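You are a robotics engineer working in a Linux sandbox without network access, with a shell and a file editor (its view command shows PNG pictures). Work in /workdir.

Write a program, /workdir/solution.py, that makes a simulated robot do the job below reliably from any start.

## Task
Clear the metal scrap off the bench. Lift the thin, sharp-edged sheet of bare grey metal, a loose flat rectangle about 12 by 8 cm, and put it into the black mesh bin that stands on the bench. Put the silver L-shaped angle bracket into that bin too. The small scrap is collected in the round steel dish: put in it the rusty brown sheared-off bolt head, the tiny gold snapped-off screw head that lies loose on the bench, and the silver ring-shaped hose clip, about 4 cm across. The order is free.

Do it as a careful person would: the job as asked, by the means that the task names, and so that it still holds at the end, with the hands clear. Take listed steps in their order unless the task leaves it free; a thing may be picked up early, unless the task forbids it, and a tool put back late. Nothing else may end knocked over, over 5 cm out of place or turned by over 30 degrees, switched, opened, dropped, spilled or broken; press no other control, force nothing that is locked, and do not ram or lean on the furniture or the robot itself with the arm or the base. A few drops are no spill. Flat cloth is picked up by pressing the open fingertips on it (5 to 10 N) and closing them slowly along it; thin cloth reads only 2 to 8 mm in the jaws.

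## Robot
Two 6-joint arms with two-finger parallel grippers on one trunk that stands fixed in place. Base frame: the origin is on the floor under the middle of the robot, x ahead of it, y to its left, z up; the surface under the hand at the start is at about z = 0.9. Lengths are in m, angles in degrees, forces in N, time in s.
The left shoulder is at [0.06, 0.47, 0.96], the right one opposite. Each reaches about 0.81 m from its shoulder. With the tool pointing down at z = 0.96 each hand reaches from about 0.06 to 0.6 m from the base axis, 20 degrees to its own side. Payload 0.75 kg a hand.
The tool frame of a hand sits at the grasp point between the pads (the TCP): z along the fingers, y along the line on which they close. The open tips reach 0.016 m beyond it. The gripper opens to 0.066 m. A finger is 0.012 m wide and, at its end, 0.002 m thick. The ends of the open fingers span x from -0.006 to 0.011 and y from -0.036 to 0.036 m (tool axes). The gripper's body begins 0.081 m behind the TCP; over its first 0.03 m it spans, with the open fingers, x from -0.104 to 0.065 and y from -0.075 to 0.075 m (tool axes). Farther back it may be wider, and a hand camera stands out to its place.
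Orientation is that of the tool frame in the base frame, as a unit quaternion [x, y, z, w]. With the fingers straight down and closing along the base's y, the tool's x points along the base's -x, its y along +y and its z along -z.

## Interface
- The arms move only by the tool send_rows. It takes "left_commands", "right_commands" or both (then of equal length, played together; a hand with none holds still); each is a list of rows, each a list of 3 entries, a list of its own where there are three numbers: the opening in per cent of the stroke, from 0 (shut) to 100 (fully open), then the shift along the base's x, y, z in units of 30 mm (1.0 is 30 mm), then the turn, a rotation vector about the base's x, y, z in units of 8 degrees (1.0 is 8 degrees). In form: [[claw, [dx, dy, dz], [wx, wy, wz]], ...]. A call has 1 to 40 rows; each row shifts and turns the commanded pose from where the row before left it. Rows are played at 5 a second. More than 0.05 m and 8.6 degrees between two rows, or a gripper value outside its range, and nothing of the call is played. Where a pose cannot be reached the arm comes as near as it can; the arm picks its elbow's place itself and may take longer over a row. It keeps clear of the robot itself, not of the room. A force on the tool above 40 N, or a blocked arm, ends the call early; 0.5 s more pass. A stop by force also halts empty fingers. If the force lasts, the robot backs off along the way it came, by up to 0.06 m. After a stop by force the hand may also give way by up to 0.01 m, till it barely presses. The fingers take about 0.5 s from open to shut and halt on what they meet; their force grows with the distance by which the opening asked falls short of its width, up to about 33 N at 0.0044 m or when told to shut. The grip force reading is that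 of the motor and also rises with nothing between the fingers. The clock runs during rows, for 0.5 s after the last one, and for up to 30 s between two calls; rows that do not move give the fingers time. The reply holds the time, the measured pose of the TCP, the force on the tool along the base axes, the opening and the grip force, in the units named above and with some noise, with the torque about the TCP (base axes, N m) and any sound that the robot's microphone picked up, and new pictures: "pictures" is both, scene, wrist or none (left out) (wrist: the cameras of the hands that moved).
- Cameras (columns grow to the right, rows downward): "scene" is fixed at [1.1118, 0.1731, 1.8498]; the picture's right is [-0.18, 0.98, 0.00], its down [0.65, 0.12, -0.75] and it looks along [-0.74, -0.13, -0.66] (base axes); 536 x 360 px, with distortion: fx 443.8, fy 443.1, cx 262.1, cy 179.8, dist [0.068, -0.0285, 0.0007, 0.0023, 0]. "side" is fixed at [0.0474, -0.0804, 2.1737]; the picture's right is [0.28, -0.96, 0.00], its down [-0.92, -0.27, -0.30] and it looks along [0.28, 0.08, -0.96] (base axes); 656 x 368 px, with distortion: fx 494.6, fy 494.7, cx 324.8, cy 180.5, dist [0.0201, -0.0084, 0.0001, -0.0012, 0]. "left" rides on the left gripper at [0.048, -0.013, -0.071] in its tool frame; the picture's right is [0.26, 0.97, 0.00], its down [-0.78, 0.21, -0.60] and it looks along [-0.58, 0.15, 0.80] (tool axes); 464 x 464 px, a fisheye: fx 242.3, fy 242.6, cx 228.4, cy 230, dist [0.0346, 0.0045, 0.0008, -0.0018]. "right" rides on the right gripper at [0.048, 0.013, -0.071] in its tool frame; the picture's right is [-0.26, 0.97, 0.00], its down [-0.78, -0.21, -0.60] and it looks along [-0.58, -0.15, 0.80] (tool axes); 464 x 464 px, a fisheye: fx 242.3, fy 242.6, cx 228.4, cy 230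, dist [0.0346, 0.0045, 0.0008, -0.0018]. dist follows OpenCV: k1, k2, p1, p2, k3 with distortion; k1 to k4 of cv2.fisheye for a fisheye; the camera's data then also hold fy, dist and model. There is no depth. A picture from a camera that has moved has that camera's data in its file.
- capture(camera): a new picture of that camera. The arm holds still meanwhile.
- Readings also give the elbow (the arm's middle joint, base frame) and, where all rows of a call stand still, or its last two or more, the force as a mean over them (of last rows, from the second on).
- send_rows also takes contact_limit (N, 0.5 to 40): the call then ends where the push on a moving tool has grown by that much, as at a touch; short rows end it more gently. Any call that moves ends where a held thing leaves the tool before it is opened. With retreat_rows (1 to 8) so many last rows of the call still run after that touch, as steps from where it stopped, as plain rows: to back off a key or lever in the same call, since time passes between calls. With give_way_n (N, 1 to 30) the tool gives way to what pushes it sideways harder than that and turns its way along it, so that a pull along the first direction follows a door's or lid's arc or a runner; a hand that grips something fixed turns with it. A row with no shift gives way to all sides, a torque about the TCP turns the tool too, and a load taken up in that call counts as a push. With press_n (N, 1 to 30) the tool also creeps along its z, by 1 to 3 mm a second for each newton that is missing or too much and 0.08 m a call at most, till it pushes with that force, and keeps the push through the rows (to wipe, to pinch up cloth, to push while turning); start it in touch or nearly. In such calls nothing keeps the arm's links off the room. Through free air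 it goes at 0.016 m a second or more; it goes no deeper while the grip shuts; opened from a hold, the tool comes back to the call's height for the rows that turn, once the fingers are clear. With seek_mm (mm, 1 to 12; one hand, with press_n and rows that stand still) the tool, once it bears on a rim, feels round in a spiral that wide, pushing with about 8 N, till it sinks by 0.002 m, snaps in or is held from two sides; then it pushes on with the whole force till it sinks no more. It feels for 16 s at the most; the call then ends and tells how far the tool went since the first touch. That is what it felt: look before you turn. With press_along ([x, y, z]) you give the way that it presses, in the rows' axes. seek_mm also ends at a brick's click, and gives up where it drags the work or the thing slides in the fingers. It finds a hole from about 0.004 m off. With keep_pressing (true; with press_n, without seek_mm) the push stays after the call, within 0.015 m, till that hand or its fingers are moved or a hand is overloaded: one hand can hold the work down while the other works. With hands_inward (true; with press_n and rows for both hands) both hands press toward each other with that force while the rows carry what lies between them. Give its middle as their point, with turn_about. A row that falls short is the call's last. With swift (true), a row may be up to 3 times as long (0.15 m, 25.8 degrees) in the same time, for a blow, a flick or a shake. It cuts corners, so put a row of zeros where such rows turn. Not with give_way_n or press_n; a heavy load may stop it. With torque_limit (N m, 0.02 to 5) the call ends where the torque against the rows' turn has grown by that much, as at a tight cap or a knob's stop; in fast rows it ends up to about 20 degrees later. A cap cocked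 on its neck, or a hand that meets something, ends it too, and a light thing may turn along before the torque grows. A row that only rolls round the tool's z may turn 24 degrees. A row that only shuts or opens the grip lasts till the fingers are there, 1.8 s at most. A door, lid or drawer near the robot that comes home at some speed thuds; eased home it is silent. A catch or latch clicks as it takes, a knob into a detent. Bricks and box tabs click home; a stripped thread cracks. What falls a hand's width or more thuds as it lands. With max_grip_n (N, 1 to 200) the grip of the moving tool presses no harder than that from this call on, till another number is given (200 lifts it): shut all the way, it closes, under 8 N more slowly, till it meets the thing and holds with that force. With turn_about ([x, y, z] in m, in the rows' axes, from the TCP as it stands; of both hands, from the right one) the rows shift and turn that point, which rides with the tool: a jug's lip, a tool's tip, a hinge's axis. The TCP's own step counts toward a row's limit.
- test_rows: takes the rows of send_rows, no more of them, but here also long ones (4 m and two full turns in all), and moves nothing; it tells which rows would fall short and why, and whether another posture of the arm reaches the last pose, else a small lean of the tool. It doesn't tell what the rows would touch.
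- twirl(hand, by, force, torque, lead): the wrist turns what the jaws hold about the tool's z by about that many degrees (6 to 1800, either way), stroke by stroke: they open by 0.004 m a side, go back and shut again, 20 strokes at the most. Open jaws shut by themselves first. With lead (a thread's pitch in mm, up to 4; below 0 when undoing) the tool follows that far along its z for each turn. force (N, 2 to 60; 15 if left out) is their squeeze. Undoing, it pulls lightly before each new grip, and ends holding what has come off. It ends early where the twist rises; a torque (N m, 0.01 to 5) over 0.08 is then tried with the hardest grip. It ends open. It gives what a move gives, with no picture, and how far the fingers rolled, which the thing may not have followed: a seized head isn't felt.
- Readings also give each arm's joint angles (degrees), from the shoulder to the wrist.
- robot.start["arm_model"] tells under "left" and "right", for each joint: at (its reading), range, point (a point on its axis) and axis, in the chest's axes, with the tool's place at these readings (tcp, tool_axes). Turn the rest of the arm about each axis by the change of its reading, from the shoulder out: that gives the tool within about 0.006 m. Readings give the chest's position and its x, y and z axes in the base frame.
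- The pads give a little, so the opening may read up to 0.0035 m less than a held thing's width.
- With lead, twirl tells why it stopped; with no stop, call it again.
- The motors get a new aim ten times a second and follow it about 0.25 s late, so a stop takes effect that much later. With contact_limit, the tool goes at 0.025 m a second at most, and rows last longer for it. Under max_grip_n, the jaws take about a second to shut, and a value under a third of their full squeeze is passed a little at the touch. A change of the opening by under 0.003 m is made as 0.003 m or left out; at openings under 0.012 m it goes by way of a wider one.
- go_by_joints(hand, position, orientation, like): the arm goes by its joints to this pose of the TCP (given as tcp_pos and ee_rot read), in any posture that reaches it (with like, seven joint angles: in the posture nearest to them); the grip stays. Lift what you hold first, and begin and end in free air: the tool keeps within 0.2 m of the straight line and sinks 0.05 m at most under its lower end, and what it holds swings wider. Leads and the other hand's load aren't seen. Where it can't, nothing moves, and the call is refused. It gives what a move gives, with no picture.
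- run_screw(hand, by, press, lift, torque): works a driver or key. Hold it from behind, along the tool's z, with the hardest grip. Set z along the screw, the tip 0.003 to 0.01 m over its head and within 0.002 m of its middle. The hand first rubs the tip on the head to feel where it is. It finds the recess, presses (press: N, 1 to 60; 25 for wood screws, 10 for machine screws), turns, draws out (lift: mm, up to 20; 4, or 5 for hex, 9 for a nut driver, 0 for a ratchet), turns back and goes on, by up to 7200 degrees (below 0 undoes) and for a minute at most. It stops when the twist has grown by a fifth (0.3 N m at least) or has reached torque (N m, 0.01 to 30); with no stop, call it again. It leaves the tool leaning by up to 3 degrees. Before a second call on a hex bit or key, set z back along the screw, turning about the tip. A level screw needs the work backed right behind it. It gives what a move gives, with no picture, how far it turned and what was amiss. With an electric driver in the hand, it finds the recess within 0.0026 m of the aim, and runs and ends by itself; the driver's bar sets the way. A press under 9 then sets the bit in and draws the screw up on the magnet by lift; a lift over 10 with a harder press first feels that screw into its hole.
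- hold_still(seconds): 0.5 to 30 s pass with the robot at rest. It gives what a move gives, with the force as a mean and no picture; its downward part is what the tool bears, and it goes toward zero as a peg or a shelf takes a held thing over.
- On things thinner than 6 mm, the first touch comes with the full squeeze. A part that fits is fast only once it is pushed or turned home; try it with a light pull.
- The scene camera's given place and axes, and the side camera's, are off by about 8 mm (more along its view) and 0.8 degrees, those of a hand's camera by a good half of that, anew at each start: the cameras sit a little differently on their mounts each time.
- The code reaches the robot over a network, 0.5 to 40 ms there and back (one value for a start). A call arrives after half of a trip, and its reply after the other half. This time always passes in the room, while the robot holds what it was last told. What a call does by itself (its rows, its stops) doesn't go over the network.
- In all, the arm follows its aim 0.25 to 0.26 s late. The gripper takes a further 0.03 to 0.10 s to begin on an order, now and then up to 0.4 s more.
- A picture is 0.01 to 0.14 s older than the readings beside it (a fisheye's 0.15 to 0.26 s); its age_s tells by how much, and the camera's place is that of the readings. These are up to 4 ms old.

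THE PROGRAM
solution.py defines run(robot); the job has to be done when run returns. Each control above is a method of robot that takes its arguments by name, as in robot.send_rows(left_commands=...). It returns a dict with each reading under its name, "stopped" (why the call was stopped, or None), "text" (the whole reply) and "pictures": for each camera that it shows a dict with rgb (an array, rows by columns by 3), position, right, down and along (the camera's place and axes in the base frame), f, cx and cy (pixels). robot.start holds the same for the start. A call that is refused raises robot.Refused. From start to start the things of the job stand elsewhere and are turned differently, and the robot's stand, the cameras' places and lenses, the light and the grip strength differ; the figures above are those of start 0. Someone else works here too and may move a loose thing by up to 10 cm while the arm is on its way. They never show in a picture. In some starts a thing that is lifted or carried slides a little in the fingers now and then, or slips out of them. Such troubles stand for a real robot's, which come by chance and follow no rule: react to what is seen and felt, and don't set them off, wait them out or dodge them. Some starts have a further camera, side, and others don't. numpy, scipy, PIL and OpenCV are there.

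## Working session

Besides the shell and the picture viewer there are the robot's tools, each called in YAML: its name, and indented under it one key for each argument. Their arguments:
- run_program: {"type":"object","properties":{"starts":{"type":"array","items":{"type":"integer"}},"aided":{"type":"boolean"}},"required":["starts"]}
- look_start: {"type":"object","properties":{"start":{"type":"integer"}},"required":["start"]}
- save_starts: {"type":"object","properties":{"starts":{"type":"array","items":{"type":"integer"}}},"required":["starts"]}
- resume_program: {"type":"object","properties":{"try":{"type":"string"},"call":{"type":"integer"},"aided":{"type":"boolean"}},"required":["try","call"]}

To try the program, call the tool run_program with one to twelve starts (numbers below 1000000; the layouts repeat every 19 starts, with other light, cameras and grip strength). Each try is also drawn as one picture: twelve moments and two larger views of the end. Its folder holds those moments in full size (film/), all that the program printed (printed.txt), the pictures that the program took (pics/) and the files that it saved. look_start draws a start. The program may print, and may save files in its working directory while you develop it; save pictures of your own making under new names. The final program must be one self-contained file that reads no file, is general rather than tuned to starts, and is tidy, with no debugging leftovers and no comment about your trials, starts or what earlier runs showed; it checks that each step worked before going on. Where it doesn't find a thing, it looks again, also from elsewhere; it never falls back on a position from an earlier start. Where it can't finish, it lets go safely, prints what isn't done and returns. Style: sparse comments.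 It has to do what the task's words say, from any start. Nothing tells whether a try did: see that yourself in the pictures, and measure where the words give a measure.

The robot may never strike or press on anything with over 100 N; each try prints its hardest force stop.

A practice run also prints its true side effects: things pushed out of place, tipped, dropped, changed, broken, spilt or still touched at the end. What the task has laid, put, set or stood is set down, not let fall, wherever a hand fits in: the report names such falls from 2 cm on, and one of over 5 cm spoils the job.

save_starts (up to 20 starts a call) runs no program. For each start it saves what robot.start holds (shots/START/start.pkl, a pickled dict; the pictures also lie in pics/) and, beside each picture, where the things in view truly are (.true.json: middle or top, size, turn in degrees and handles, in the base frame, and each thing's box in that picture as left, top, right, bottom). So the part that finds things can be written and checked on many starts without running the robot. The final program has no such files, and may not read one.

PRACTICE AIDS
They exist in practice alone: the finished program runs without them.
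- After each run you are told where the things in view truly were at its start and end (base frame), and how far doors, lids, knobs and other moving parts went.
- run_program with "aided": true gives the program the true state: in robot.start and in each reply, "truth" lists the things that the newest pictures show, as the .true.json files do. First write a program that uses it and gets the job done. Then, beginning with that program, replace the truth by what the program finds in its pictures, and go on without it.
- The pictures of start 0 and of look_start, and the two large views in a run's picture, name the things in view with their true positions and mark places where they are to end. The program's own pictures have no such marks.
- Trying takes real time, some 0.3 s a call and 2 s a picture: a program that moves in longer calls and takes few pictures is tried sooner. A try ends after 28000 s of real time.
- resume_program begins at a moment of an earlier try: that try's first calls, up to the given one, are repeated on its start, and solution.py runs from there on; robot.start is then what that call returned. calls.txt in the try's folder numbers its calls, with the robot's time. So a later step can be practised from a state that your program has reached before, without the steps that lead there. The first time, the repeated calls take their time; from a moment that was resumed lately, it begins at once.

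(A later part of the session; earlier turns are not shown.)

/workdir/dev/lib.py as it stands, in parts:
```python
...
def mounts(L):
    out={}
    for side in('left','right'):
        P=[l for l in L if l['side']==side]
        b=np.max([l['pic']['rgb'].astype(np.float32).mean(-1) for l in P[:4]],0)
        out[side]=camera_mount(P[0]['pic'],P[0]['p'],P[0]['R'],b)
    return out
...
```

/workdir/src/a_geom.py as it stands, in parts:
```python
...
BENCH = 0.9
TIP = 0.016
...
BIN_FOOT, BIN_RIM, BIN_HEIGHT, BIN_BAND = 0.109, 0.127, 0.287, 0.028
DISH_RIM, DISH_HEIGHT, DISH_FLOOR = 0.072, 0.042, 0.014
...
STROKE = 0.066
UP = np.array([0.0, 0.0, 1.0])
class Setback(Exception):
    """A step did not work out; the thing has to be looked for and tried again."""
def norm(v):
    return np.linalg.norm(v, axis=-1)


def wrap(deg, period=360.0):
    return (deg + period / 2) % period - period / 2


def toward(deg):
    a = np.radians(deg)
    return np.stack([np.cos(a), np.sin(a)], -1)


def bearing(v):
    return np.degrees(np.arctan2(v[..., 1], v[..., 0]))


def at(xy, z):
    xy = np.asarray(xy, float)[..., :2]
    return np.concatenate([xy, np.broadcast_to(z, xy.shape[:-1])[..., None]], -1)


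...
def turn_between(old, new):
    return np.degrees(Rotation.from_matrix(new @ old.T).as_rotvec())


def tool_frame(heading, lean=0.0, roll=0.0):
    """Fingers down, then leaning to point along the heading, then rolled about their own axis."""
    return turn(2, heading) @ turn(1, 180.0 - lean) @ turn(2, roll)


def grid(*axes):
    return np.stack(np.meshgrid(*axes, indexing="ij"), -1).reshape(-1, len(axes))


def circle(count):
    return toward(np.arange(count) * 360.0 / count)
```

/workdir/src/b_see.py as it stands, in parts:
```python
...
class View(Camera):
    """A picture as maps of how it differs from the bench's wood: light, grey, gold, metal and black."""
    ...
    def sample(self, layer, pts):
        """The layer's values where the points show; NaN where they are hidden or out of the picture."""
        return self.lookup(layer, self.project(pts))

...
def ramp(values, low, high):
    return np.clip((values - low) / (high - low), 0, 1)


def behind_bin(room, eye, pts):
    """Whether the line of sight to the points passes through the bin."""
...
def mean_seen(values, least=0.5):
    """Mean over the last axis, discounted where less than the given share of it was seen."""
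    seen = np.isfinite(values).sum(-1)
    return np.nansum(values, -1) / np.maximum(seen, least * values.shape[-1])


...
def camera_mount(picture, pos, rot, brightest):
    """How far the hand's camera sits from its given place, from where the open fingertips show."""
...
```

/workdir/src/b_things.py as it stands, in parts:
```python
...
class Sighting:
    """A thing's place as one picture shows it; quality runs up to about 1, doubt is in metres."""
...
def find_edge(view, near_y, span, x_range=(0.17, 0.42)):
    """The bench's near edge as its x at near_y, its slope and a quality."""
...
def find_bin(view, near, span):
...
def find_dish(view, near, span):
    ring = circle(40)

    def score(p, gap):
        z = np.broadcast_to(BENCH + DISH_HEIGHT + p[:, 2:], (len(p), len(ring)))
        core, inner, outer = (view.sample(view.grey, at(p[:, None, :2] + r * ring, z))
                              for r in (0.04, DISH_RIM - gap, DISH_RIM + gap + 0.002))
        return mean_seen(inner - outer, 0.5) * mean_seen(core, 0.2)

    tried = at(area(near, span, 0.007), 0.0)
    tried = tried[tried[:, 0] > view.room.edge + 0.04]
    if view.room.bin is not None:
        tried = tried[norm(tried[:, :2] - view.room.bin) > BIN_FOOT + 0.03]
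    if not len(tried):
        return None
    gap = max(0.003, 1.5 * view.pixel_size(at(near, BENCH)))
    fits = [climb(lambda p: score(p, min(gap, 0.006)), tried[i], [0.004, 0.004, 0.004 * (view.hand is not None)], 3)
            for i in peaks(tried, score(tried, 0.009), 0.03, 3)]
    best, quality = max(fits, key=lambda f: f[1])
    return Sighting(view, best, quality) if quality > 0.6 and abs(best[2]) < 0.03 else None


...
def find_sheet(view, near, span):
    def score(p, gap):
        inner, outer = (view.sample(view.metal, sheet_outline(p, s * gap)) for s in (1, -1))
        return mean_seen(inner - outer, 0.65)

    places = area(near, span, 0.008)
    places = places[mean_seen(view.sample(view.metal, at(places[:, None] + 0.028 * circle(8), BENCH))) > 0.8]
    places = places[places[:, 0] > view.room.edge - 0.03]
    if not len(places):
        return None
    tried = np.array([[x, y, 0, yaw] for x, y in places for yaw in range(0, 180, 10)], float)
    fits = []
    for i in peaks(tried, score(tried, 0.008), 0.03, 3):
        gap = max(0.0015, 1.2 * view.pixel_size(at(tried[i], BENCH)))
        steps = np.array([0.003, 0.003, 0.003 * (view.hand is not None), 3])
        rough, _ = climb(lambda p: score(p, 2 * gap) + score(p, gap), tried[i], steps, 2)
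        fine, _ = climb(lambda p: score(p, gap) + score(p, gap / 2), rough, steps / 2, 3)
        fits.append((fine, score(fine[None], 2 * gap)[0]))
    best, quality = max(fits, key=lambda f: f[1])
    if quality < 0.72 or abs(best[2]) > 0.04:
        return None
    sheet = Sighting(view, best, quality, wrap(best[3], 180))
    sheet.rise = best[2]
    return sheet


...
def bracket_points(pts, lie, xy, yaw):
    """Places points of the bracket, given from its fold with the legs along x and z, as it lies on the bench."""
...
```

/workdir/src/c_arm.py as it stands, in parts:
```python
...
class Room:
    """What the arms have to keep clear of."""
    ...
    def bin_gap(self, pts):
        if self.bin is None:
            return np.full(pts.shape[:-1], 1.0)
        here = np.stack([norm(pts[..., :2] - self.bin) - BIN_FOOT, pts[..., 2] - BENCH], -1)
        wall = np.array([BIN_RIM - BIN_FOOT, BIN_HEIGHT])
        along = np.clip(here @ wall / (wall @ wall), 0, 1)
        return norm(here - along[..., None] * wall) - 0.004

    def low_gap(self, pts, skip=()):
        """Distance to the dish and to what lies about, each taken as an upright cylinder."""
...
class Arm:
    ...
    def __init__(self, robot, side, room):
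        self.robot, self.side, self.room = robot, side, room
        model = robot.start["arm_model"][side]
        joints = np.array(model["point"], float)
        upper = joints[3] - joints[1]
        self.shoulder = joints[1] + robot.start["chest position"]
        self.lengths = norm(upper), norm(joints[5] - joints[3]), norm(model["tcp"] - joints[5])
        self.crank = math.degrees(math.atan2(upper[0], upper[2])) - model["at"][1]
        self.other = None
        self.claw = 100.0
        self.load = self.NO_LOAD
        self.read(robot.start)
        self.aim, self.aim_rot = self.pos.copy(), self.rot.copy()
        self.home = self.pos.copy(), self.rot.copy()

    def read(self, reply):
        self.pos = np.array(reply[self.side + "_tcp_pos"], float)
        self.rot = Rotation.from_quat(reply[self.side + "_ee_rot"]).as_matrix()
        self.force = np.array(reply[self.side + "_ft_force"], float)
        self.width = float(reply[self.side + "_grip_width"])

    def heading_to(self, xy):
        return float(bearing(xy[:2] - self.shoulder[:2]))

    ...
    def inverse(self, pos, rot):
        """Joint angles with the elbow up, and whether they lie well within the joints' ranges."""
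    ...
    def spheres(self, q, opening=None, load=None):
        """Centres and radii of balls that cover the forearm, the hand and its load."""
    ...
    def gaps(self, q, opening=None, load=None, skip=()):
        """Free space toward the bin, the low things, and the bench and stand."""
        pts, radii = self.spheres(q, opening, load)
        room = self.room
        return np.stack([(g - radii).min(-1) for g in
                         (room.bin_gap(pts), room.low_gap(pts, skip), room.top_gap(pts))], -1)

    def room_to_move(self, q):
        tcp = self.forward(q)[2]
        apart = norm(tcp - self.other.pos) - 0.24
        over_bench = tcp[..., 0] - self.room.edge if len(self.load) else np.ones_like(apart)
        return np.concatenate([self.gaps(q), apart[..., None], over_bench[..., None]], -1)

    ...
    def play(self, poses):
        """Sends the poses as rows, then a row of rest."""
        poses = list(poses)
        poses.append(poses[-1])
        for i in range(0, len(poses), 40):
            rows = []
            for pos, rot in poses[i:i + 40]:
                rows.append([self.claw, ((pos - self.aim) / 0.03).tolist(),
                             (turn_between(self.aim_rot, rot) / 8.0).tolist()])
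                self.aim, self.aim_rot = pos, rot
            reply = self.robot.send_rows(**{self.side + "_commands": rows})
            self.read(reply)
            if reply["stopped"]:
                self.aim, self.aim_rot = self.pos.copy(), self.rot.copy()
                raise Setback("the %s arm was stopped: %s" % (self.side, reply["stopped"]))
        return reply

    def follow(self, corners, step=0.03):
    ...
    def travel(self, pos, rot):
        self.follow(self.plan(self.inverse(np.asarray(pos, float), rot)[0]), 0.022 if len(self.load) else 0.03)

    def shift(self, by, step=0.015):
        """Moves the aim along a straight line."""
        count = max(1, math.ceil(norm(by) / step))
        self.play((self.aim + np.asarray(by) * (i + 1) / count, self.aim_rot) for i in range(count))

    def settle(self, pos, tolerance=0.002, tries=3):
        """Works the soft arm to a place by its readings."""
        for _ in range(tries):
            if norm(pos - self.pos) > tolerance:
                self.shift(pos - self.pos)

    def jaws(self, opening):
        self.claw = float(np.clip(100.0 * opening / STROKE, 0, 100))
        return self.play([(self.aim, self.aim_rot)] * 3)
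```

View /workdir/pics/a.png

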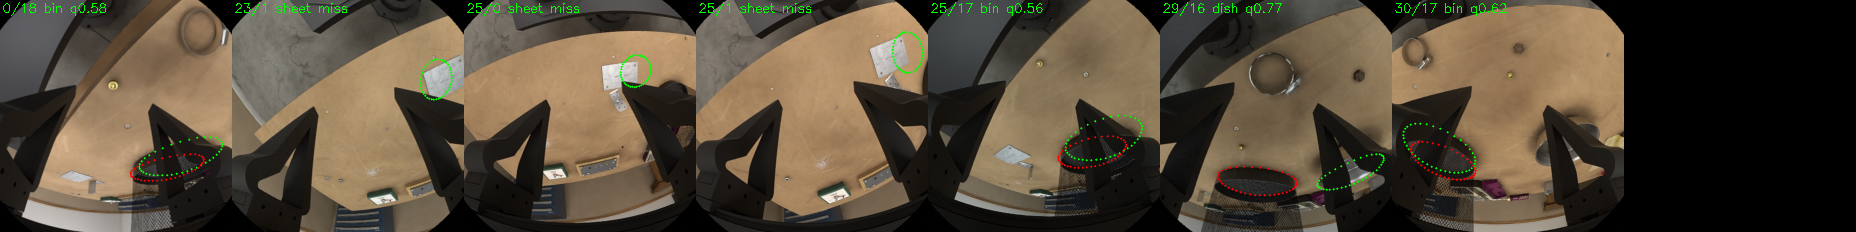

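```bash
cd /workdir && python - <<'E'
s=open('src/b_things.py').read()
s=s.replace('''        tried = tried[norm(tried[:, :2] - view.room.bin) > BIN_FOOT + 0.03]
    if not len(tried):''','''        tried = tried[norm(tried[:, :2] - view.room.bin) > BIN_FOOT + 0.05]
    tried = tried[mean_seen(view.sample(view.metal, at(tried[:, None, :2] + 0.04 * circle(12), BENCH + 0.03)), 0.2) > 0.25]
    if not len(tried):''')
s=s.replace('''    if not len(places):
        return None
    tried = np.array([[x, y, 0, yaw]''','''    if not len(places):
        return []
    tried = np.array([[x, y, 0, yaw]''')
s=s.replace('''    if quality < 0.72 or abs(best[2]) > 0.04:
        return None
    sheet = Sighting(view, best, quality, wrap(best[3], 180))
    sheet.rise = best[2]
    return sheet
''','''    if quality < 0.72 or abs(best[2]) > 0.04:
        return []
    eye = view.pos
    on_bench = eye[:2] + (best[:2] - eye[:2]) * (eye[2] - BENCH) / (eye[2] - BENCH - best[2])
    return [Sighting(view, on_bench, quality, wrap(best[3], 180))]
''')
open('src/b_things.py','w').write(s)

s=open('src/c_arm.py').read()
s=s.replace('''        self.load = self.NO_LOAD
        self.read(robot.start)''','''        self.load = self.NO_LOAD
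        self.taken_at = None
        self.read(robot.start)''')
s=s.replace('''    def room_to_move(self, q):''','''    def rate(self, pos, rot, opening=STROKE, load=NO_LOAD, skip=(), margin=0.018):
        """How awkward each pose is for this arm; infinite where it can't be taken safely."""
        q, reached = self.inverse(pos, rot)
        cost = np.full(reached.shape, np.inf)
        q = q[reached]
        to_bin, to_things, _ = self.gaps(q, opening, load, skip).T
        strain = np.maximum([(0.07 - to_bin) / 0.02, (0.015 - to_things) / 0.007, (45 - q[:, 2]) / 15,
                             np.abs(q[:, 3]) / 120, np.abs(q[:, 5]) / 120], 0)
        cost[reached] = np.where((to_bin > margin) & (to_things > 0), (strain ** 2).sum(0), np.inf)
        return cost

    def room_to_move(self, q):''')
s=s.replace('''            reply = self.robot.send_rows(**{self.side + "_commands": rows})
            self.read(reply)
''','''            try:
                reply = self.robot.send_rows(**{self.side + "_commands": rows})
            except self.robot.Refused as refusal:
                self.aim, self.aim_rot = before
                raise Setback("a move of the %s arm was refused: %s" % (self.side, refusal))
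            self.read(reply)
''').replace('''            rows = []
            for pos, rot in poses''','''            rows, before = [], (self.aim, self.aim_rot)
            for pos, rot in poses''')
i=s.index('    def jaws')
s=s[:i]+'''    def rise(self, z):
        """Goes straight up till the readings show that height."""
        self.shift(max(z - self.aim[2], 0.0) * UP, 0.012)
        for _ in range(2):
            if self.pos[2] < z - 0.004:
                self.shift((z - self.pos[2]) * UP)

    def feel(self, way, expected, early=0.012, late=0.014):
        """Creeps along a line till something holds the hand back near the expected place, then eases off."""
        trail = []
        for _ in range(40):
            aside = expected - self.pos
            ahead = aside @ way
            if ahead < -late:
                break
            trail.append(((self.aim - self.pos) @ way, self.pos @ way, -self.force @ way))
            LOG("feel", round(ahead * 1e3, 1), np.round(np.array(trail[-1]) * [1e3, 1e3, 1], 1), np.round((aside - ahead * way) * 1e3, 1))
            if len(trail) > 2 and ahead < early:
                lag, gone, push = np.subtract(trail[-1], trail[-3])
                if gone < 0.0018 and push > 3.0 or gone < 0.0006 and trail[-1][0] > 0.009:
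                    self.shift(-lag * way)
                    return True
            stride = np.clip((ahead - early) / 2, 0.003, 0.012)
            self.shift(stride * way + np.clip(0.6 * (aside - ahead * way), -0.004, 0.004))
        return False

    def jaws(self, opening):
        self.claw = float(np.clip(100.0 * opening / STROKE, 0, 100))
        self.play([(self.aim, self.aim_rot)] * 3)

    def park(self):
        if norm(self.aim - self.home[0]) > 0.001:
            self.travel(*self.home)

    def take_turn(self):
        self.other.park()
'''
open('src/c_arm.py','w').write(s)
E
cat > src/d_scout.py <<'E'


# ---------------------------------------------------------------- keeping track

FINDERS = {"clip": find_clip, "bolt": find_bolt, "screw": find_screw, "bracket": find_bracket, "sheet": find_sheet}
BULK = {"clip": (0.029, 0.012), "bolt": (0.009, 0.009), "screw": (0.006, 0.008), "bracket": (0.033, 0.05)}


class Scout:
    """Takes the pictures and keeps the best knowledge of where everything is."""

    def __init__(self, robot, room, arms):
        self.robot, self.room, self.arms = robot, room, arms
        self.leads, self.misleads = {}, {name: [] for name in FINDERS}
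        self.bins, self.edges, self.bin_in_scene, self.dish_doubt = [], [], None, 1.0
        self.open_jaws, self.mounts, self.sample_views = {arm: [] for arm in arms}, {}, {}
        self.stations = []
        self.cells = at(grid(np.arange(0.22, 0.67, 0.025), np.arange(-0.72, 0.73, 0.025)), BENCH)
        self.unseen = np.ones(len(self.cells))

    def begin(self):
        pictures = self.robot.start["pictures"]
        for camera in ("scene", "side"):
            if camera in pictures:
                self.overview(camera, pictures[camera])
        for arm in self.arms:
            self.scan(arm, self.hand_view(arm, pictures[arm.side]), FINDERS)

    def fixed_view(self, camera, picture=None):
        picture = picture or self.robot.capture(camera=camera)["pictures"][camera]
        balls = [ball for arm in self.arms for ball in zip(*arm.spheres(arm.inverse(arm.pos, arm.rot)[0]))]
        return View(picture, self.room, balls=balls)

    def hand_view(self, arm, picture=None):
        if picture is None:
            reply = self.robot.capture(camera=arm.side)
            arm.read(reply)
            picture = reply["pictures"][arm.side]
        shots = self.open_jaws[arm]
        if arm.width > STROKE - 0.001 and (len(shots) < 4 or arm not in self.mounts):
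            shots.append(np.asarray(picture["rgb"], np.float32)[..., :3].mean(-1))
            mount = camera_mount(picture, arm.pos, arm.rot, np.max(shots, 0))
            if mount is not None:
                self.mounts[arm] = mount
        view = View(picture, self.room, (arm.pos, arm.rot, arm.width), self.mounts.get(arm, np.zeros(3)))
        self.sample_views.setdefault(arm, view)
        return view

    def overview(self, camera="scene", picture=None):
        """Finds the edge, the bin, the dish and the sheet in a fixed camera's picture."""
        view, middle = self.fixed_view(camera, picture), np.array([0.3, 0.0])
        self.note_edge(find_edge(view, 0.0, 0.5), 0.02)
        seen = find_bin(view, middle, 0.6)
        if seen:
            self.note_bin(seen)
            if camera == "scene":
                self.bin_in_scene = seen.xy
        self.note_dish(find_dish(view, middle, 0.6))
        self.note("sheet", find_sheet(view, middle, 0.6))

    def note_edge(self, edge, doubt):
        if edge[2] > 0.85 and abs(edge[1]) < 0.15:
            self.edges.append((edge[0], doubt ** -2))
            places, weights = zip(*self.edges)
            self.room.edge = np.average(places, weights=weights)

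    def note_bin(self, seen):
        self.bins.append((seen.xy, seen.doubt ** -2))
        places, weights = zip(*self.bins)
        self.room.bin = np.average(places, 0, weights)

    def note_dish(self, seen):
        if seen is None:
            return
        moved = self.room.dish is not None and norm(seen.xy - self.room.dish) > 2 * (seen.doubt + self.dish_doubt)
        if seen.doubt < self.dish_doubt or (moved and seen.quality > 0.75):
            self.room.dish, self.dish_doubt = seen.xy, seen.doubt

    def check_bin(self):
        """Follows the bin in the scene camera; tells whether it has been moved."""
        seen = find_bin(self.fixed_view("scene"), self.room.bin, 0.14)
        if seen is None:
            return False
        before, self.bin_in_scene = self.bin_in_scene, seen.xy
        if before is None or norm(seen.xy - before) < 0.02:
            return False
        seen.xy, self.bins = self.room.bin + seen.xy - before, []
        self.note_bin(seen)
        return True

    def surroundings(self, view):
        """Brings the edge, the bin and the dish up to date from a hand's picture."""
        room, here = self.room, view.hand[0]
        if view.pos[0] > room.edge:
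            reach = norm(here - [room.edge, here[1], BENCH])
            self.note_edge(find_edge(view, here[1], 0.12, (room.edge - 0.06, room.edge + 0.06)), 0.003 + 0.06 * reach)
        seen = find_bin(view, *((here, 0.35) if room.bin is None else (room.bin, 0.05)))
        if seen and seen.quality > 0.8 and view.pos[2] < BENCH + BIN_HEIGHT:
            self.note_bin(seen)
        self.note_dish(find_dish(view, *((here, 0.35) if room.dish is None else (room.dish, 0.13))))

    def on_bench(self, sightings):
        room = self.room
        return [s for s in sightings if s.xy[0] > room.edge - 0.01 - s.doubt
                and (room.dish is None or norm(s.xy - room.dish) > DISH_RIM - 0.005)
                and (room.bin is None or norm(s.xy - room.bin) > BIN_FOOT - 0.01)]

    def trust(self, name, seen):
        if seen is None:
            return -1.0
        return seen.quality - 6 * seen.doubt - 0.25 * sum(norm(seen.xy - xy) < 0.035 for xy in self.misleads[name])

    def note(self, name, sightings):
        known = [self.leads.get(name)]
        self.set_lead(name, max(known + self.on_bench(sightings), key=lambda s: self.trust(name, s)))

    def set_lead(self, name, seen):
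        self.leads[name] = seen
        self.room.lumps.pop(name, None)
        if seen is not None and name in BULK:
            self.room.lumps[name] = (seen.xy, *BULK[name])

    def lose(self, name, near):
        """Forgets a thing's place, so that the next search begins round there."""
        self.set_lead(name, None)
        self.unseen = 0.3 + 2 * np.exp(-(norm(self.cells[:, :2] - near[:2]) / 0.15) ** 2)

    def in_sight(self, arm, pos, rot):
        """Which cells of the bench the open hand's camera shows well from a pose."""
        view = self.sample_views[arm]
        from_pos, from_rot, _ = view.hand
        eye = pos + rot @ from_rot.T @ (view.pos - from_pos)
        shown = np.isfinite(view.sample(view.clear, from_pos + (self.cells - pos) @ rot @ from_rot.T))
        return (shown & ~behind_bin(self.room, eye, self.cells) & (norm(self.cells - eye) < 0.36)
                & (self.cells[:, 0] > self.room.edge - 0.02))

    def scan(self, arm, view, names):
        self.surroundings(view)
        for name in names:
            self.note(name, FINDERS[name](view, arm.pos, 0.25))
        self.unseen[self.in_sight(arm, arm.pos, arm.rot)] *= 0.25

    def next_station(self):
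        """The arm and pose that show most of what has been seen least."""
        options = []
        for arm in self.arms:
            x, y, swing, lean, height = grid(np.arange(self.room.edge + 0.02, 0.6, 0.075), np.arange(-0.6, 0.61, 0.1),
                                             [-70, -35, 0, 35, 70], [0, 20], [0.15]).T
            pos = np.c_[x, y, BENCH + TIP + height]
            rot = tool_frame(bearing(pos - arm.shoulder) + swing, lean)
            cost = arm.rate(pos, rot, margin=0.05)
            for i in np.flatnonzero(np.isfinite(cost)):
                repeats = sum(norm(pos[i] - p) < 0.06 and norm(turn_between(r, rot[i])) < 30 for p, r in self.stations)
                effort = 1 + 0.1 * cost[i] + 0.5 * norm(pos[i] - arm.pos) + repeats
                options.append((self.unseen @ self.in_sight(arm, pos[i], rot[i]) / effort, arm, pos[i], rot[i]))
        return max(options, key=lambda option: option[0])[1:]

    def search(self, names, looks=14):
        """Looks over the bench, from ever new places, till the named things and both containers are found."""
        for _ in range(looks):
            missing = [name for name in names if self.trust(name, self.leads.get(name)) < 0.5]
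            if not missing and self.room.bin is not None and self.room.dish is not None:
                return
            arm, pos, rot = self.next_station()
            self.stations.append((pos, rot))
            arm.take_turn()
            arm.travel(pos, rot)
            self.scan(arm, self.hand_view(arm), names)
            LOG("search", arm.side, pos.round(2), {n: (s.xy.round(3), round(s.quality, 2)) for n, s in self.leads.items() if s and n in names})

    def spot(self, arm, name, near, span, view=None, floor=BENCH):
        """The thing as the hand's camera shows it close by, or None."""
        view = view or self.hand_view(arm)
        found = FINDERS[name](view, near, span) if floor == BENCH else FINDERS[name](view, near, span, floor)
        found = [s for s in found if norm(s.xy - near[:2]) < span]
        return max(self.on_bench(found) if floor == BENCH else found, key=lambda s: s.quality, default=None)

    def steady(self, arm, name):
        """Looks till the thing is seen twice in the same place, since someone may be moving it."""
        expected, last = self.leads[name].xy, None
        for _ in range(5):
            view = self.hand_view(arm)
            seen = self.spot(arm, name, expected, 0.15, view)
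            LOG("steady", name, seen and (seen.xy.round(4), round(seen.quality, 2), round(seen.yaw), seen.lie))
            if seen and last and norm(seen.xy - last.xy) < 0.003:
                self.surroundings(view)
                self.set_lead(name, seen)
                return seen, view
            last = seen
            self.robot.hold_still(seconds=0.7)
        self.misleads[name].append(expected)
        self.lose(name, expected)
        raise Setback("the %s is not where it was seen" % name)
E
cat > src/e_job.py <<'E'


# ---------------------------------------------------------------- the job

HOVER = 0.075
CARRY = 0.068
JAW_OPENING = {"clip": STROKE, "bolt": 0.036, "screw": 0.032, "bracket": STROKE}
HELD_WIDTH = {"clip": (0.03, 0.053), "bolt": (0.005, 0.019), "screw": (0.001, 0.014), "bracket": (0.0008, 0.04),
              "sheet": (0.0008, 0.007)}
DISH_SPOTS = {"clip": (0.018, 0.0), "bolt": (-0.024, 0.02), "screw": (-0.024, -0.02)}
SHEET_INSET = 0.015
PINCH_PITCH, PINCH_HEIGHT = 12.0, 0.016


def upright_poses(leans):
    heading, lean = grid(np.arange(0, 360, 7.5), leans).T
    return heading, lean, tool_frame(heading, lean)


def tcp_over(xy, rot, floor=BENCH):
    """The TCP that has the lowest part of the fingertips on the floor at that place."""
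    tilt = -rot[..., 2, 0]
    bite = (0.001 + 0.004 * np.clip(3 * tilt, -1, 1))[..., None] * rot[..., 0] + (TIP - 0.003) * rot[..., 2]
    return at(xy - bite[..., :2], floor - TIP * rot[..., 2, 2] + 0.007 * np.abs(tilt))


def bracket_holds(seen):
    """Places to pinch the bracket: point, closing direction, height of the fingertips and a cost."""
    holds = {"flat": [([0.0015, 0, 0.03], [1, 0, 0], 0.016, 0), ([0.0015, 0, 0.03], [0, 1, 0], 0.016, 3)],
             "on edge": [([0.0015, 0, 0.025], [1, 0, 0], 0.01, 0), ([0.025, 0, 0.0015], [0, 0, 1], 0.01, 0)],
             "tent": [([0, 0, 0], [0, 1, 0], 0.01, 0)]}[seen.lie]
    ends = [bracket_points(np.array([point, np.add(point, way)]), seen.lie, seen.xy, seen.yaw) for point, way, *_ in holds]
    return [(a[:2], float(bearing(b - a)), *hold[2:]) for (a, b), hold in zip(ends, holds)]


def bracket_balls(seen):
    pts = [[0.0015, y, d][::s] for s in (1, -1) for y in (-0.009, 0.009) for d in (0.008, 0.025, 0.042)]
    return np.c_[bracket_points(np.array(pts), seen.lie, seen.xy, seen.yaw), np.full(len(pts), 0.013)]


class Grasp:
    def __init__(self, arm, cost, pos, rot, hold=0):
        self.arm, self.cost, self.pos, self.rot, self.hold = arm, cost, pos, rot, hold


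class Job:
    def __init__(self, robot):
        self.robot, self.room = robot, Room()
        self.arms = Arm(robot, "left", self.room), Arm(robot, "right", self.room)
        self.arms[0].other, self.arms[1].other = self.arms[::-1]
        self.scout = Scout(robot, self.room, self.arms)
        self.done = set()

    # -- choosing poses

    def grasp_for(self, arm, name, seen):
        """The arm's best way to take a thing from above."""
        heading, lean, rot = upright_poses([-20, -10, 0, 10, 20, 28])
        opening, options = JAW_OPENING[name], []
        holds = bracket_holds(seen) if name == "bracket" else [(seen.xy, seen.yaw + 90, 0.0, 0)]
        for hold, (xy, closing, height, penalty) in enumerate(holds):
            pos = tcp_over(xy, rot, BENCH + height)
            skew = np.abs(wrap(heading + 90 - closing, 180))
            cost = penalty + (lean / 16) ** 2 + arm.rate(pos, rot, opening, skip=(name,))
            cost += 0.5 * arm.rate(pos + HOVER * UP, rot, skip=(name,))
            cost += 3 * ramp(self.room.edge + 0.008 - pos[:, 0] + np.abs(rot[:, 0, 1]) * opening / 2, 0, 0.015)
            if name == "clip":
                cost += np.where(skew < 40, (skew / 30) ** 2, np.inf)
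            if name == "bracket":
                cost += np.where(skew < 16, (skew / 6) ** 2, np.inf)
            i = np.argmin(cost)
            options.append(Grasp(arm, cost[i], pos[i], rot[i], hold))
        return min(options, key=lambda grasp: grasp.cost)

    def setting_pose(self, arm, xy, floor, opening, load, leans, skip=()):
        heading, lean, rot = upright_poses(leans)
        pos = tcp_over(xy, rot, floor)
        cost = ((lean - leans[0]) / 16) ** 2 + arm.rate(pos, rot, opening, load, skip)
        cost += 0.5 * arm.rate(pos + HOVER * UP, rot, STROKE, load, skip)
        cost += norm(Rotation.from_matrix(rot @ arm.aim_rot.T).as_rotvec()) ** 2 * 0.3
        i = np.argmin(cost)
        return Grasp(arm, cost[i], pos[i], rot[i])

    def dish_pose(self, arm, name):
        return self.setting_pose(arm, self.room.dish + DISH_SPOTS[name], BENCH + DISH_FLOOR, JAW_OPENING[name],
                                 Arm.NO_LOAD, [0, -10, 10, 20, 28], ("dish", name))

    def bin_poses(self, arm, load):
        """The pose to come in from, above the rim, and the deepest safe pose to let go; None if there is none."""
        centre, rim = self.room.bin, BENCH + BIN_HEIGHT
        lean, swing, short, z, slant = grid(np.arange(10, 71, 10), [-24, -12, 0, 12, 24], np.arange(-0.02, 0.11, 0.015),
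                                            rim + np.arange(-0.12, 0.1, 0.015), [0, 1]).T
        heading = arm.heading_to(centre) + swing
        pos, rot = at(centre - short[:, None] * toward(heading), z), tool_frame(heading, lean)
        balls = pos[:, None] + load[:, :3] @ np.swapaxes(rot, -1, -2)
        inside = (norm(balls[..., :2] - centre) + load[:, 3]).max(-1) < BIN_RIM - 0.028
        way = UP - slant[:, None] * rot[..., 2]
        climb_out = np.maximum(rim + 0.05 - (balls[..., 2] - load[:, 3]).min(-1), 0.0)
        entry = pos + way * (climb_out / way[:, 2])[:, None]
        pos, rot, entry = pos[inside], rot[inside], entry[inside]
        cost = (pos[:, 2] - rim) / 0.025
        for t in np.linspace(0, 1, 5):
            cost += arm.rate(pos + t * (entry - pos), rot, 0.04, load, margin=0.03) / 5
        i = np.argmin(cost)
        return (entry[i], pos[i], rot[i]) if np.isfinite(cost[i]) else None

    def delivers(self, arm, name):
        if name in DISH_SPOTS:
            return self.dish_pose(arm, name).cost < 25
        load = SHEET_LOAD if name == "sheet" else np.c_[0.035 * circle(6), np.tile([0.015, 0.018], (6, 1))]
        return self.bin_poses(arm, load) is not None

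    def choose_grasp(self, name):
        grasps = [self.grasp_for(arm, name, self.scout.leads[name]) for arm in self.arms]
        grasps = [grasp for grasp in grasps if np.isfinite(grasp.cost)]
        if not grasps:
            near = self.scout.leads[name].xy
            self.scout.misleads[name].append(near)
            self.scout.lose(name, near)
            raise Setback("no hand gets at the %s" % name)
        return min(grasps, key=lambda grasp: grasp.cost + (0 if self.delivers(grasp.arm, name) else 12))

    # -- taking from above

    def hover(self, name):
        """Brings a hand over the thing, as often as its place or the best way to it changes."""
        grasp = self.choose_grasp(name)
        for _ in range(5):
            arm = grasp.arm
            arm.take_turn()
            LOG("hover", name, arm.side, round(grasp.cost, 1), grasp.pos.round(3), np.degrees(np.arccos(-grasp.rot[2, 2])).round(), bearing(-grasp.rot[:, 0]).round(), grasp.hold)
            arm.travel(grasp.pos + HOVER * UP, grasp.rot)
            self.scout.steady(arm, name)
            self.scout.check_bin()
            there, grasp = grasp, self.choose_grasp(name)
            if (grasp.arm is arm and norm(grasp.pos - there.pos) < 0.025
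                    and norm(turn_between(there.rot, grasp.rot)) < 25):
                break
        return grasp

    def aim_at(self, grasp, name, floor=None):
        """Corrects the grasp's place by a new picture; gives up if the thing has gone from there."""
        arm, before = grasp.arm, self.scout.leads[name]
        view = self.scout.hand_view(arm)
        if floor is not None:
            view.pos = view.pos + (BENCH - floor) * UP
        seen = self.scout.spot(arm, name, before.xy, 0.04, view)
        LOG("aim", name, arm.pos.round(4), seen and (seen.xy.round(4), round(seen.quality, 2), round(seen.yaw)))
        if seen is None or norm(seen.xy - before.xy) > 0.02:
            raise Setback("the %s has moved from under the hand" % name)
        self.scout.set_lead(name, seen)
        xy = bracket_holds(seen)[grasp.hold][0] if name == "bracket" and seen.lie == before.lie else seen.xy
        grasp.pos = at(tcp_over(xy, grasp.rot), grasp.pos[2])

    def take(self, name):
        grasp = self.hover(name)
        arm = grasp.arm
        arm.take_turn()
        arm.jaws(JAW_OPENING[name])
        arm.travel(grasp.pos + 0.045 * UP, grasp.rot)
        self.aim_at(grasp, name)
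        if name == "bracket":
            for height in (0.025, 0.008, 0.0):
                arm.shift(at(grasp.pos - arm.pos, grasp.pos[2] + height - arm.aim[2]))
        else:
            arm.shift(at(grasp.pos - arm.pos, grasp.pos[2] + 0.022 - arm.aim[2]))
            self.aim_at(grasp, name)
            if not arm.feel(-UP, grasp.pos):
                raise Setback("the fingers felt no bench under the %s" % name)
            for _ in range(4):
                self.aim_at(grasp, name, BENCH + arm.pos[2] - grasp.pos[2])
                miss = at(grasp.pos - arm.pos, 0.0)
                LOG("miss", (miss @ arm.rot * 1e3).round(1))
                if np.all(np.abs(miss @ arm.rot)[:2] < [0.002, 0.005]):
                    break
                arm.shift(miss)
        self.grip(arm, name, self.load_of(arm, name))
        arm.rise(grasp.pos[2] + CARRY)
        self.check_hold(arm, name)
        return arm

    def load_of(self, arm, name):
        seen = self.scout.leads[name]
        if name == "bracket":
            balls = bracket_balls(seen)
        else:
            radius = max(BULK[name][0] - 0.006, 0.0)
            balls = np.c_[at(seen.xy + radius * circle(8), BENCH + 0.006), np.full(8, 0.006)]
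        return np.c_[(balls[:, :3] - arm.pos) @ arm.rot, balls[:, 3]]

    def grip(self, arm, name, load):
        arm.jaws(0.0)
        LOG("grip", name, arm.width)
        low, high = HELD_WIDTH[name]
        if not low < arm.width < high:
            raise Setback("the jaws missed the %s" % name)
        arm.load, arm.taken_at = load, (arm.pos.copy(), arm.aim_rot)
        self.scout.set_lead(name, None)

    def check_hold(self, arm, name):
        if arm.width < HELD_WIDTH[name][0]:
            raise Setback("the %s slipped out of the fingers" % name)

    # -- putting away

    def set_down(self, arm, name, pos):
        """Lowers the held thing till it touches, opens a little and draws the hand up."""
        arm.shift(at(pos - arm.pos, pos[2] + 0.022 - arm.aim[2]), 0.012)
        arm.feel(-UP, pos, early=0.018)
        self.check_hold(arm, name)
        arm.load = Arm.NO_LOAD
        arm.jaws(arm.width + 0.014)
        arm.rise(pos[2] + HOVER)
        arm.jaws(STROKE)

    def over_dish(self, arm, name):
        """Brings the hand over the thing's spot in the dish and sees that the dish stands still there."""
        for _ in range(6):
            pose = self.dish_pose(arm, name)
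            if not np.isfinite(pose.cost):
                raise Setback("the %s hand can't reach the dish" % arm.side)
            arm.travel(pose.pos + (CARRY - DISH_FLOOR) * UP, pose.rot)
            seen = find_dish(self.scout.hand_view(arm), self.room.dish, 0.14)
            LOG("dish", arm.pos.round(3), seen and (seen.xy.round(4), round(seen.quality, 2)))
            if seen is None:
                self.scout.dish_doubt = 1.0
                self.scout.overview()
                continue
            change = seen.xy - self.room.dish
            self.room.dish, self.scout.dish_doubt = seen.xy, seen.doubt
            if norm(change) < 0.004:
                return pose.pos + at(change, 0.0)
        raise Setback("the dish was not found standing still")

    def in_dish(self, arm, name):
        view = self.scout.hand_view(arm)
        self.scout.note_dish(find_dish(view, self.room.dish, 0.14))
        seen = self.scout.spot(arm, name, self.room.dish, DISH_RIM - 0.008, view, BENCH + DISH_FLOOR)
        LOG("in dish", name, seen and ((seen.xy - self.room.dish).round(3), round(seen.quality, 2)))
        return seen is not None

    def put_in_dish(self, arm, name):
        self.set_down(arm, name, self.over_dish(arm, name))
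        self.in_dish(arm, name)

    def put_in_bin(self, arm, name):
        self.scout.check_bin()
        for _ in range(6):
            poses = self.bin_poses(arm, arm.load)
            if poses is None:
                raise Setback("the %s hand can't reach into the bin" % arm.side)
            entry, low, rot = poses
            arm.travel(entry, rot)
            arm.settle(entry, 0.006, 2)
            seen = find_bin(self.scout.hand_view(arm), self.room.bin, 0.13)
            LOG("bin", entry.round(3), low.round(3), np.degrees(np.arccos(-rot[2, 2])).round(), self.room.bin.round(3), seen and (seen.xy.round(3), round(seen.quality, 2)))
            change = np.zeros(2) if seen is None else seen.xy - self.room.bin
            self.room.bin = self.room.bin + change
            if not self.scout.check_bin() and norm(change) < 0.008:
                break
        else:
            raise Setback("the bin was not found standing still")
        path = low + at(change, 0.0)
        for part in (0.5, 1.0):
            arm.shift(part * (path - arm.pos))
        self.check_hold(arm, name)
        LOG("release", (arm.pos - path).round(3), arm.gaps(arm.inverse(arm.pos, arm.rot)[0]).round(3))
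        arm.load = Arm.NO_LOAD
        arm.jaws(0.04)
        for part in (0.5, 1.0):
            arm.shift(part * (entry + at(change, 0.0) - arm.pos))
        arm.jaws(STROKE)
        self.scout.hand_view(arm)

    def hand_over(self, arm, name):
        """Sets the thing down where the other hand can take it."""
        room, sheet = self.room, self.scout.leads.get("sheet")
        spots = grid(np.arange(room.edge + 0.06, 0.5, 0.03), np.arange(-0.3, 0.31, 0.03))
        free = np.minimum(room.low_gap(at(spots, BENCH)), room.bin_gap(at(spots, BENCH)) - 0.03) > 0.06
        if sheet is not None:
            free &= norm(spots - sheet.xy) > 0.12
        taken_pos, taken_rot = arm.taken_at
        lean = math.degrees(math.atan2(-taken_rot[2, 0], -taken_rot[2, 2]))
        leans, options = [lean] if name == "bracket" else [lean, 0, 10, 20], []
        for xy in spots[free]:
            mine = self.setting_pose(arm, xy, BENCH, JAW_OPENING[name], arm.load, leans)
            theirs = self.setting_pose(arm.other, xy, BENCH, STROKE, Arm.NO_LOAD, [0, 10, 20])
            options.append((mine.cost + 2 * theirs.cost, mine))
        cost, pose = min(options, key=lambda option: option[0], default=(np.inf, None))
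        if not np.isfinite(cost):
            raise Setback("there is no place to pass the %s on" % name)
        pos = at(pose.pos, taken_pos[2])
        LOG("hand over", name, pos.round(3), round(cost, 1))
        arm.travel(pos + CARRY * UP, pose.rot)
        self.set_down(arm, name, pos)
        self.scout.lose(name, pos)
        self.scout.scan(arm, self.scout.hand_view(arm), [name])

    # -- the sheet

    def pinch_pose(self, arm, y):
        """The hand level before the bench's edge, one finger over the other, the camera toward the other arm."""
        rot = tool_frame(0.0, 90 - PINCH_PITCH, 90.0 if arm.side == "right" else -90.0)
        return np.array([self.room.edge - 0.01, y, BENCH + PINCH_HEIGHT]), rot

    def choose_pinch(self, sheet):
        options = []
        for arm in self.arms:
            if self.delivers(arm, "sheet"):
                for y in sheet.xy[1] + np.arange(-0.3, 0.301, 0.02):
                    pos, rot = self.pinch_pose(arm, y)
                    way = pos + np.array([[0.01, 0, 0], [-0.075, 0, 0], [-0.075, 0, 0.1], [0, 0, 0.1]])
                    cost = arm.rate(way, np.tile(rot, (len(way), 1, 1)), skip=("sheet",), margin=0.05).mean()
                    cost += 3 * ramp(0.26 - norm(pos - arm.shoulder), 0, 0.1)
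                    drag = self.drag_pose(sheet.xy, np.array([self.room.edge + SHEET_INSET, y]))
                    options.append((cost + drag.cost + abs(y - sheet.xy[1]) / 0.06, arm, y))
        cost, arm, y = min(options, key=lambda option: option[0], default=(np.inf, None, None))
        if not np.isfinite(cost):
            raise Setback("there is no way to take the sheet")
        return arm, y

    def drag_pose(self, start, end):
        heading, lean, rot = upright_poses([0, 10, 20])
        options = []
        for arm in self.arms:
            cost = (lean / 12) ** 2 + sum(arm.rate(tcp_over(xy, rot) + h * UP, rot, 0.0, margin=0.025)
                                          for xy in np.linspace(start, end, 3) for h in (0.003, HOVER)) / 3
            i = np.argmin(cost)
            options.append(Grasp(arm, cost[i], tcp_over(start, rot[i]), rot[i]))
        return min(options, key=lambda grasp: grasp.cost)

    def view_sheet(self):
        """The sheet and the x of the bench's edge before it, both from one picture taken from above."""
        near, options = self.scout.leads["sheet"].xy, []
        heading, lean, rot = upright_poses([-10, 0, 10, 20])
        eye = rot @ [0.048, 0, -0.071]
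        middle = np.array([max(near[0] - 0.02, self.room.edge + 0.03), near[1]])
        pos = at(middle - eye[:, :2] - 0.2 * np.tan(np.radians(lean + 2))[:, None] * toward(heading), BENCH + 0.13)
        for arm in self.arms:
            cost = arm.rate(pos, rot, margin=0.04) + (lean / 12) ** 2 + (wrap(heading) / 45) ** 2 + norm(arm.pos[:2] - near)
            options.append(Grasp(arm, cost.min(), pos[np.argmin(cost)], rot[np.argmin(cost)]))
        pose = min(options, key=lambda option: option.cost)
        if not np.isfinite(pose.cost):
            raise Setback("no hand gets over the sheet")
        arm = pose.arm
        arm.take_turn()
        arm.travel(pose.pos, pose.rot)
        sheet, view = self.scout.steady(arm, "sheet")
        edge, _, quality = find_edge(view, sheet.xy[1], 0.17, (self.room.edge - 0.05, self.room.edge + 0.05))
        LOG("sheet", arm.side, sheet.xy.round(4), round(edge, 4), round(quality, 2), round(self.room.edge, 4))
        return sheet, edge if quality > 0.4 else None

    def drag_sheet(self, start, end):
        """Presses the shut fingertips on the sheet and slides it."""
        press = np.array([0.012, 0.0]) if end[0] < self.room.edge + 0.04 else np.zeros(2)
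        pose = self.drag_pose(start + press, end + press)
        if not np.isfinite(pose.cost):
            raise Setback("no hand can slide the sheet")
        arm = pose.arm
        arm.take_turn()
        arm.travel(pose.pos + HOVER * UP, pose.rot)
        seen, _ = self.scout.steady(arm, "sheet")
        if norm(seen.xy - start) > 0.03:
            return
        arm.jaws(0.0)
        pos = tcp_over(seen.xy + press, pose.rot, BENCH + 0.003)
        arm.shift(pos + 0.022 * UP - arm.aim)
        if not arm.feel(-UP, pos):
            raise Setback("the fingers felt no sheet")
        arm.shift(-0.007 * UP)
        goal = arm.pos[:2] + end - start
        for _ in range(12):
            left = goal - arm.pos[:2]
            LOG("drag", (left * 1e3).round(1), arm.force, round((arm.aim - arm.pos)[2] * 1e3, 1))
            if abs(left[0]) < 0.0015 and abs(left[1]) < 0.01:
                break
            arm.shift(at(left * min(0.75, 0.05 / norm(left)), 0.0), 0.008)
        arm.rise(pos[2] + 0.05)
        arm.jaws(STROKE)
        seen.xy = seen.xy + end - start

    def take_sheet(self):
        """Slides the sheet part way over the bench's edge and pinches it there by its faces."""
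        arm, y = self.choose_pinch(self.scout.leads["sheet"])
        LOG("pinch at", arm.side, round(y, 3))
        for _ in range(7):
            sheet, edge = self.view_sheet()
            inset = sheet.xy[0] - (self.room.edge if edge is None else edge)
            if edge is not None and inset < SHEET_INSET + 0.007 and abs(sheet.xy[1] - y) < 0.03:
                break
            last_leg = edge is not None and inset < 0.075 and abs(sheet.xy[1] - y) < 0.025
            goal = [sheet.xy[0] - inset + SHEET_INSET, sheet.xy[1]] if last_leg else [sheet.xy[0] - inset + 0.052, y]
            self.drag_sheet(sheet.xy, np.array(goal))
        else:
            raise Setback("the sheet would not slide to the edge")
        pos, rot = self.pinch_pose(arm, sheet.xy[1])
        ahead = np.array([1.0, 0.0, 0.0])
        arm.take_turn()
        arm.travel(pos + [-0.075, 0, 0.09], rot)
        arm.shift([0, 0, -0.09])
        arm.settle(pos - 0.075 * ahead, 0.004, 2)
        arm.shift(0.04 * ahead, 0.01)
        self.scout.hand_view(arm)
        arm.feel(ahead, pos, 0.016, 0.012)
        self.scout.hand_view(arm)
        arm.settle(arm.pos - 0.006 * ahead, 0.002, 3)
        self.grip(arm, "sheet", SHEET_LOAD)
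        self.scout.hand_view(arm)
        arm.rise(BENCH + 0.06)
        arm.shift(0.06 * ahead)
        self.check_hold(arm, "sheet")
        return arm

    # -- the whole

    def recover(self, name):
        """Leaves both hands empty, open and clear of the bench."""
        for arm in self.arms:
            if len(arm.load) and arm.width > HELD_WIDTH[name][0]:
                pos, rot = arm.taken_at
                arm.travel(pos + CARRY * UP, rot)
                self.set_down(arm, name, pos)
                self.scout.lose(name, pos)
            elif len(arm.load):
                arm.load = Arm.NO_LOAD
                self.scout.lose(name, arm.pos)
            if arm.pos[2] < BENCH + HOVER:
                arm.jaws(min(arm.width + 0.02, STROKE))
                if arm.rot[2, 2] > -0.5:
                    arm.shift([self.room.edge - 0.085 - arm.pos[0], 0, 0])
                arm.rise(BENCH + TIP + HOVER)
            if arm.claw < 100:
                arm.jaws(STROKE)

    def clear(self, name):
        """One try at putting a thing where it belongs."""
        self.scout.search([name])
        if self.scout.leads.get(name) is None:
            raise Setback("the %s was not found" % name)
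        arm = self.take_sheet() if name == "sheet" else self.take(name)
        if not self.delivers(arm, name):
            return self.hand_over(arm, name)
        (self.put_in_dish if name in DISH_SPOTS else self.put_in_bin)(arm, name)
        self.done.add(name)

    def work(self):
        self.scout.begin()
        self.scout.search(FINDERS)
        for name in FINDERS:
            for _ in range(6):
                try:
                    self.clear(name)
                except Setback as setback:
                    print("%s; looking again" % setback)
                    self.recover(name)
                if name in self.done:
                    break
        for arm in self.arms:
            arm.park()


SHEET_LOAD = np.array([[x, 0, z, 0.016] for x in np.linspace(-0.05, 0.05, 5) for z in (0.0, 0.03, 0.06)])


def run(robot):
    job = Job(robot)
    job.work()
    missing = [name for name in FINDERS if name not in job.done]
    print("Not done: " + ", ".join(missing) if missing else "All the scrap is cleared.")
E
cat > dev/log.py <<'E'


_LOG = []
def LOG(*a):
    _LOG.append(" ".join(str(x) for x in a).replace("np.float64", "").replace("array", ""))
_run = run
def run(robot):
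    np.set_printoptions(suppress=True, linewidth=200)
    import builtins, traceback
    def pr(*a):
        LOG("PRINT", *a); builtins.print(*a)
    globals()["print"] = pr
    try:
        _run(robot)
    except Exception:
        LOG(traceback.format_exc()); builtins.print(traceback.format_exc()[-500:])
    open("log.txt", "w").write("\n".join(_LOG) + "\n")
E
cat > mk.sh <<'E'
#!/bin/sh
cd /workdir && cat src/a_geom.py src/b_see.py src/b_things.py src/c_arm.py src/d_scout.py src/e_job.py dev/log.py > solution.py && python -c "import ast;ast.parse(open('solution.py').read())" && wc -l solution.py
E
chmod +x mk.sh; ./mk.sh; cat runs/010_start21/calls.txt | head -5; ls runs/010_start21 runs/010_start21/pics | head -20
```

```text
1491 solution.py
1 2.0 s send_rows
2 2.0 s capture
3 4.1 s send_rows
4 4.1 s capture
5 7.8 s send_rows
runs/010_start21:
calls.txt
film
film.png
log.pkl
pics
printed.txt
solution.py

runs/010_start21/pics:
000_left.json
000_left.png
000_right.json
000_right.png
000_scene.json
000_scene.png
000_side.json
000_side.png
002_right.json
002_right.png
```

run_program:
  starts: [0]

```text
start 0: the program ran to its end; ended at 10 s after 2 calls; force stops 0; side effects: none; picture: runs/011_start0/film.png
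truly, at the start (base frame, m): box cover plate middle [0.38, -0.42, 0.901], turned -90.0 degrees; waste paper basket middle [0.517, -0.136, 1.045], turned 179.0 degrees; angle bracket middle [0.465, -0.41, 0.925], turned -13.0 degrees; sheared bolt head middle [0.343, 0.09, 0.905], turned -147.0 degrees; steel parts dish middle [0.484, 0.115, 0.921], turned 11.0 degrees; snapped screw head middle [0.26, -0.064, 0.904], turned 51.0 degrees; hose clip middle [0.283, 0.036, 0.906], turned 137.0 degrees
truly, at the end (base frame, m): box cover plate middle [0.38, -0.42, 0.901], turned -90.0 degrees; waste paper basket middle [0.517, -0.136, 1.045], turned 179.0 degrees; angle bracket middle [0.465, -0.41, 0.925], turned -13.0 degrees; sheared bolt head middle [0.343, 0.09, 0.905], turned -147.0 degrees; steel parts dish middle [0.484, 0.115, 0.921], turned 11.0 degrees; snapped screw head middle [0.26, -0.064, 0.904], turned 51.0 degrees; hose clip middle [0.283, 0.036, 0.906], turned 137.0 degrees; yellow rag middle [0.68, 0.46, 0.903], its own corners [[0.535, 0.565, 0.902], [0.57, 0.328, 0.904], [0.823, 0.357, 0.901], [0.791, 0.601, 0.903]], 95% lying open
solution.py:474: RuntimeWarning: invalid value encountered in divide
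  edges = sum(s * s for s in slopes) / (sum(np.abs(s) ** 2 for s in slopes) + 0.025 ** 2)
solution.py:454: RuntimeWarning: invalid value encountered in divide
  outline = top.ring_mean(slope / np.hypot(np.abs(slope), 0.03), 0.006, 0.0095, 1)
^^
  File "solution.py", line 1453, in work
    self.scout.search(FINDERS)
    ~~~~~~~~~~~~~~~~~^^^^^^^^^
  File "solution.py", line 980, in search
    self.scan(arm, self.hand_view(arm), names)
                   ~~~~~~~~~~~~~~^^^^^
  File "solution.py", line 849, in hand_view
    arm.read(reply)
    ~~~~~~~~^^^^^^^
  File "solution.py", line 619, in read
    self.pos = np.array(reply[self.side + "_tcp_pos"], float)
                        ~~~~~^^^^^^^^^^^^^^^^^^^^^^^^
KeyError: 'left_tcp_pos'
```

```bash
cd /workdir && wc -l src/* && grep -n "capture" dev/*.py | head; cp solution.py /tmp/sol.py; cat > solution.py <<'E'
def run(robot):
    r = robot.capture(camera="left")
    print({k: v for k, v in r.items() if k != "pictures"})
    r = robot.hold_still(seconds=0.5)
    print(list(r))
E
```

```text
   74 src/a_geom.py
  166 src/b_see.py
  311 src/b_things.py
  261 src/c_arm.py
  193 src/d_scout.py
  469 src/e_job.py
 1474 total
dev/e6.py:10:        p = robot.capture(camera="left")
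dev/e7.py:35:        note(robot.capture(camera=a.side), a, tag)
```

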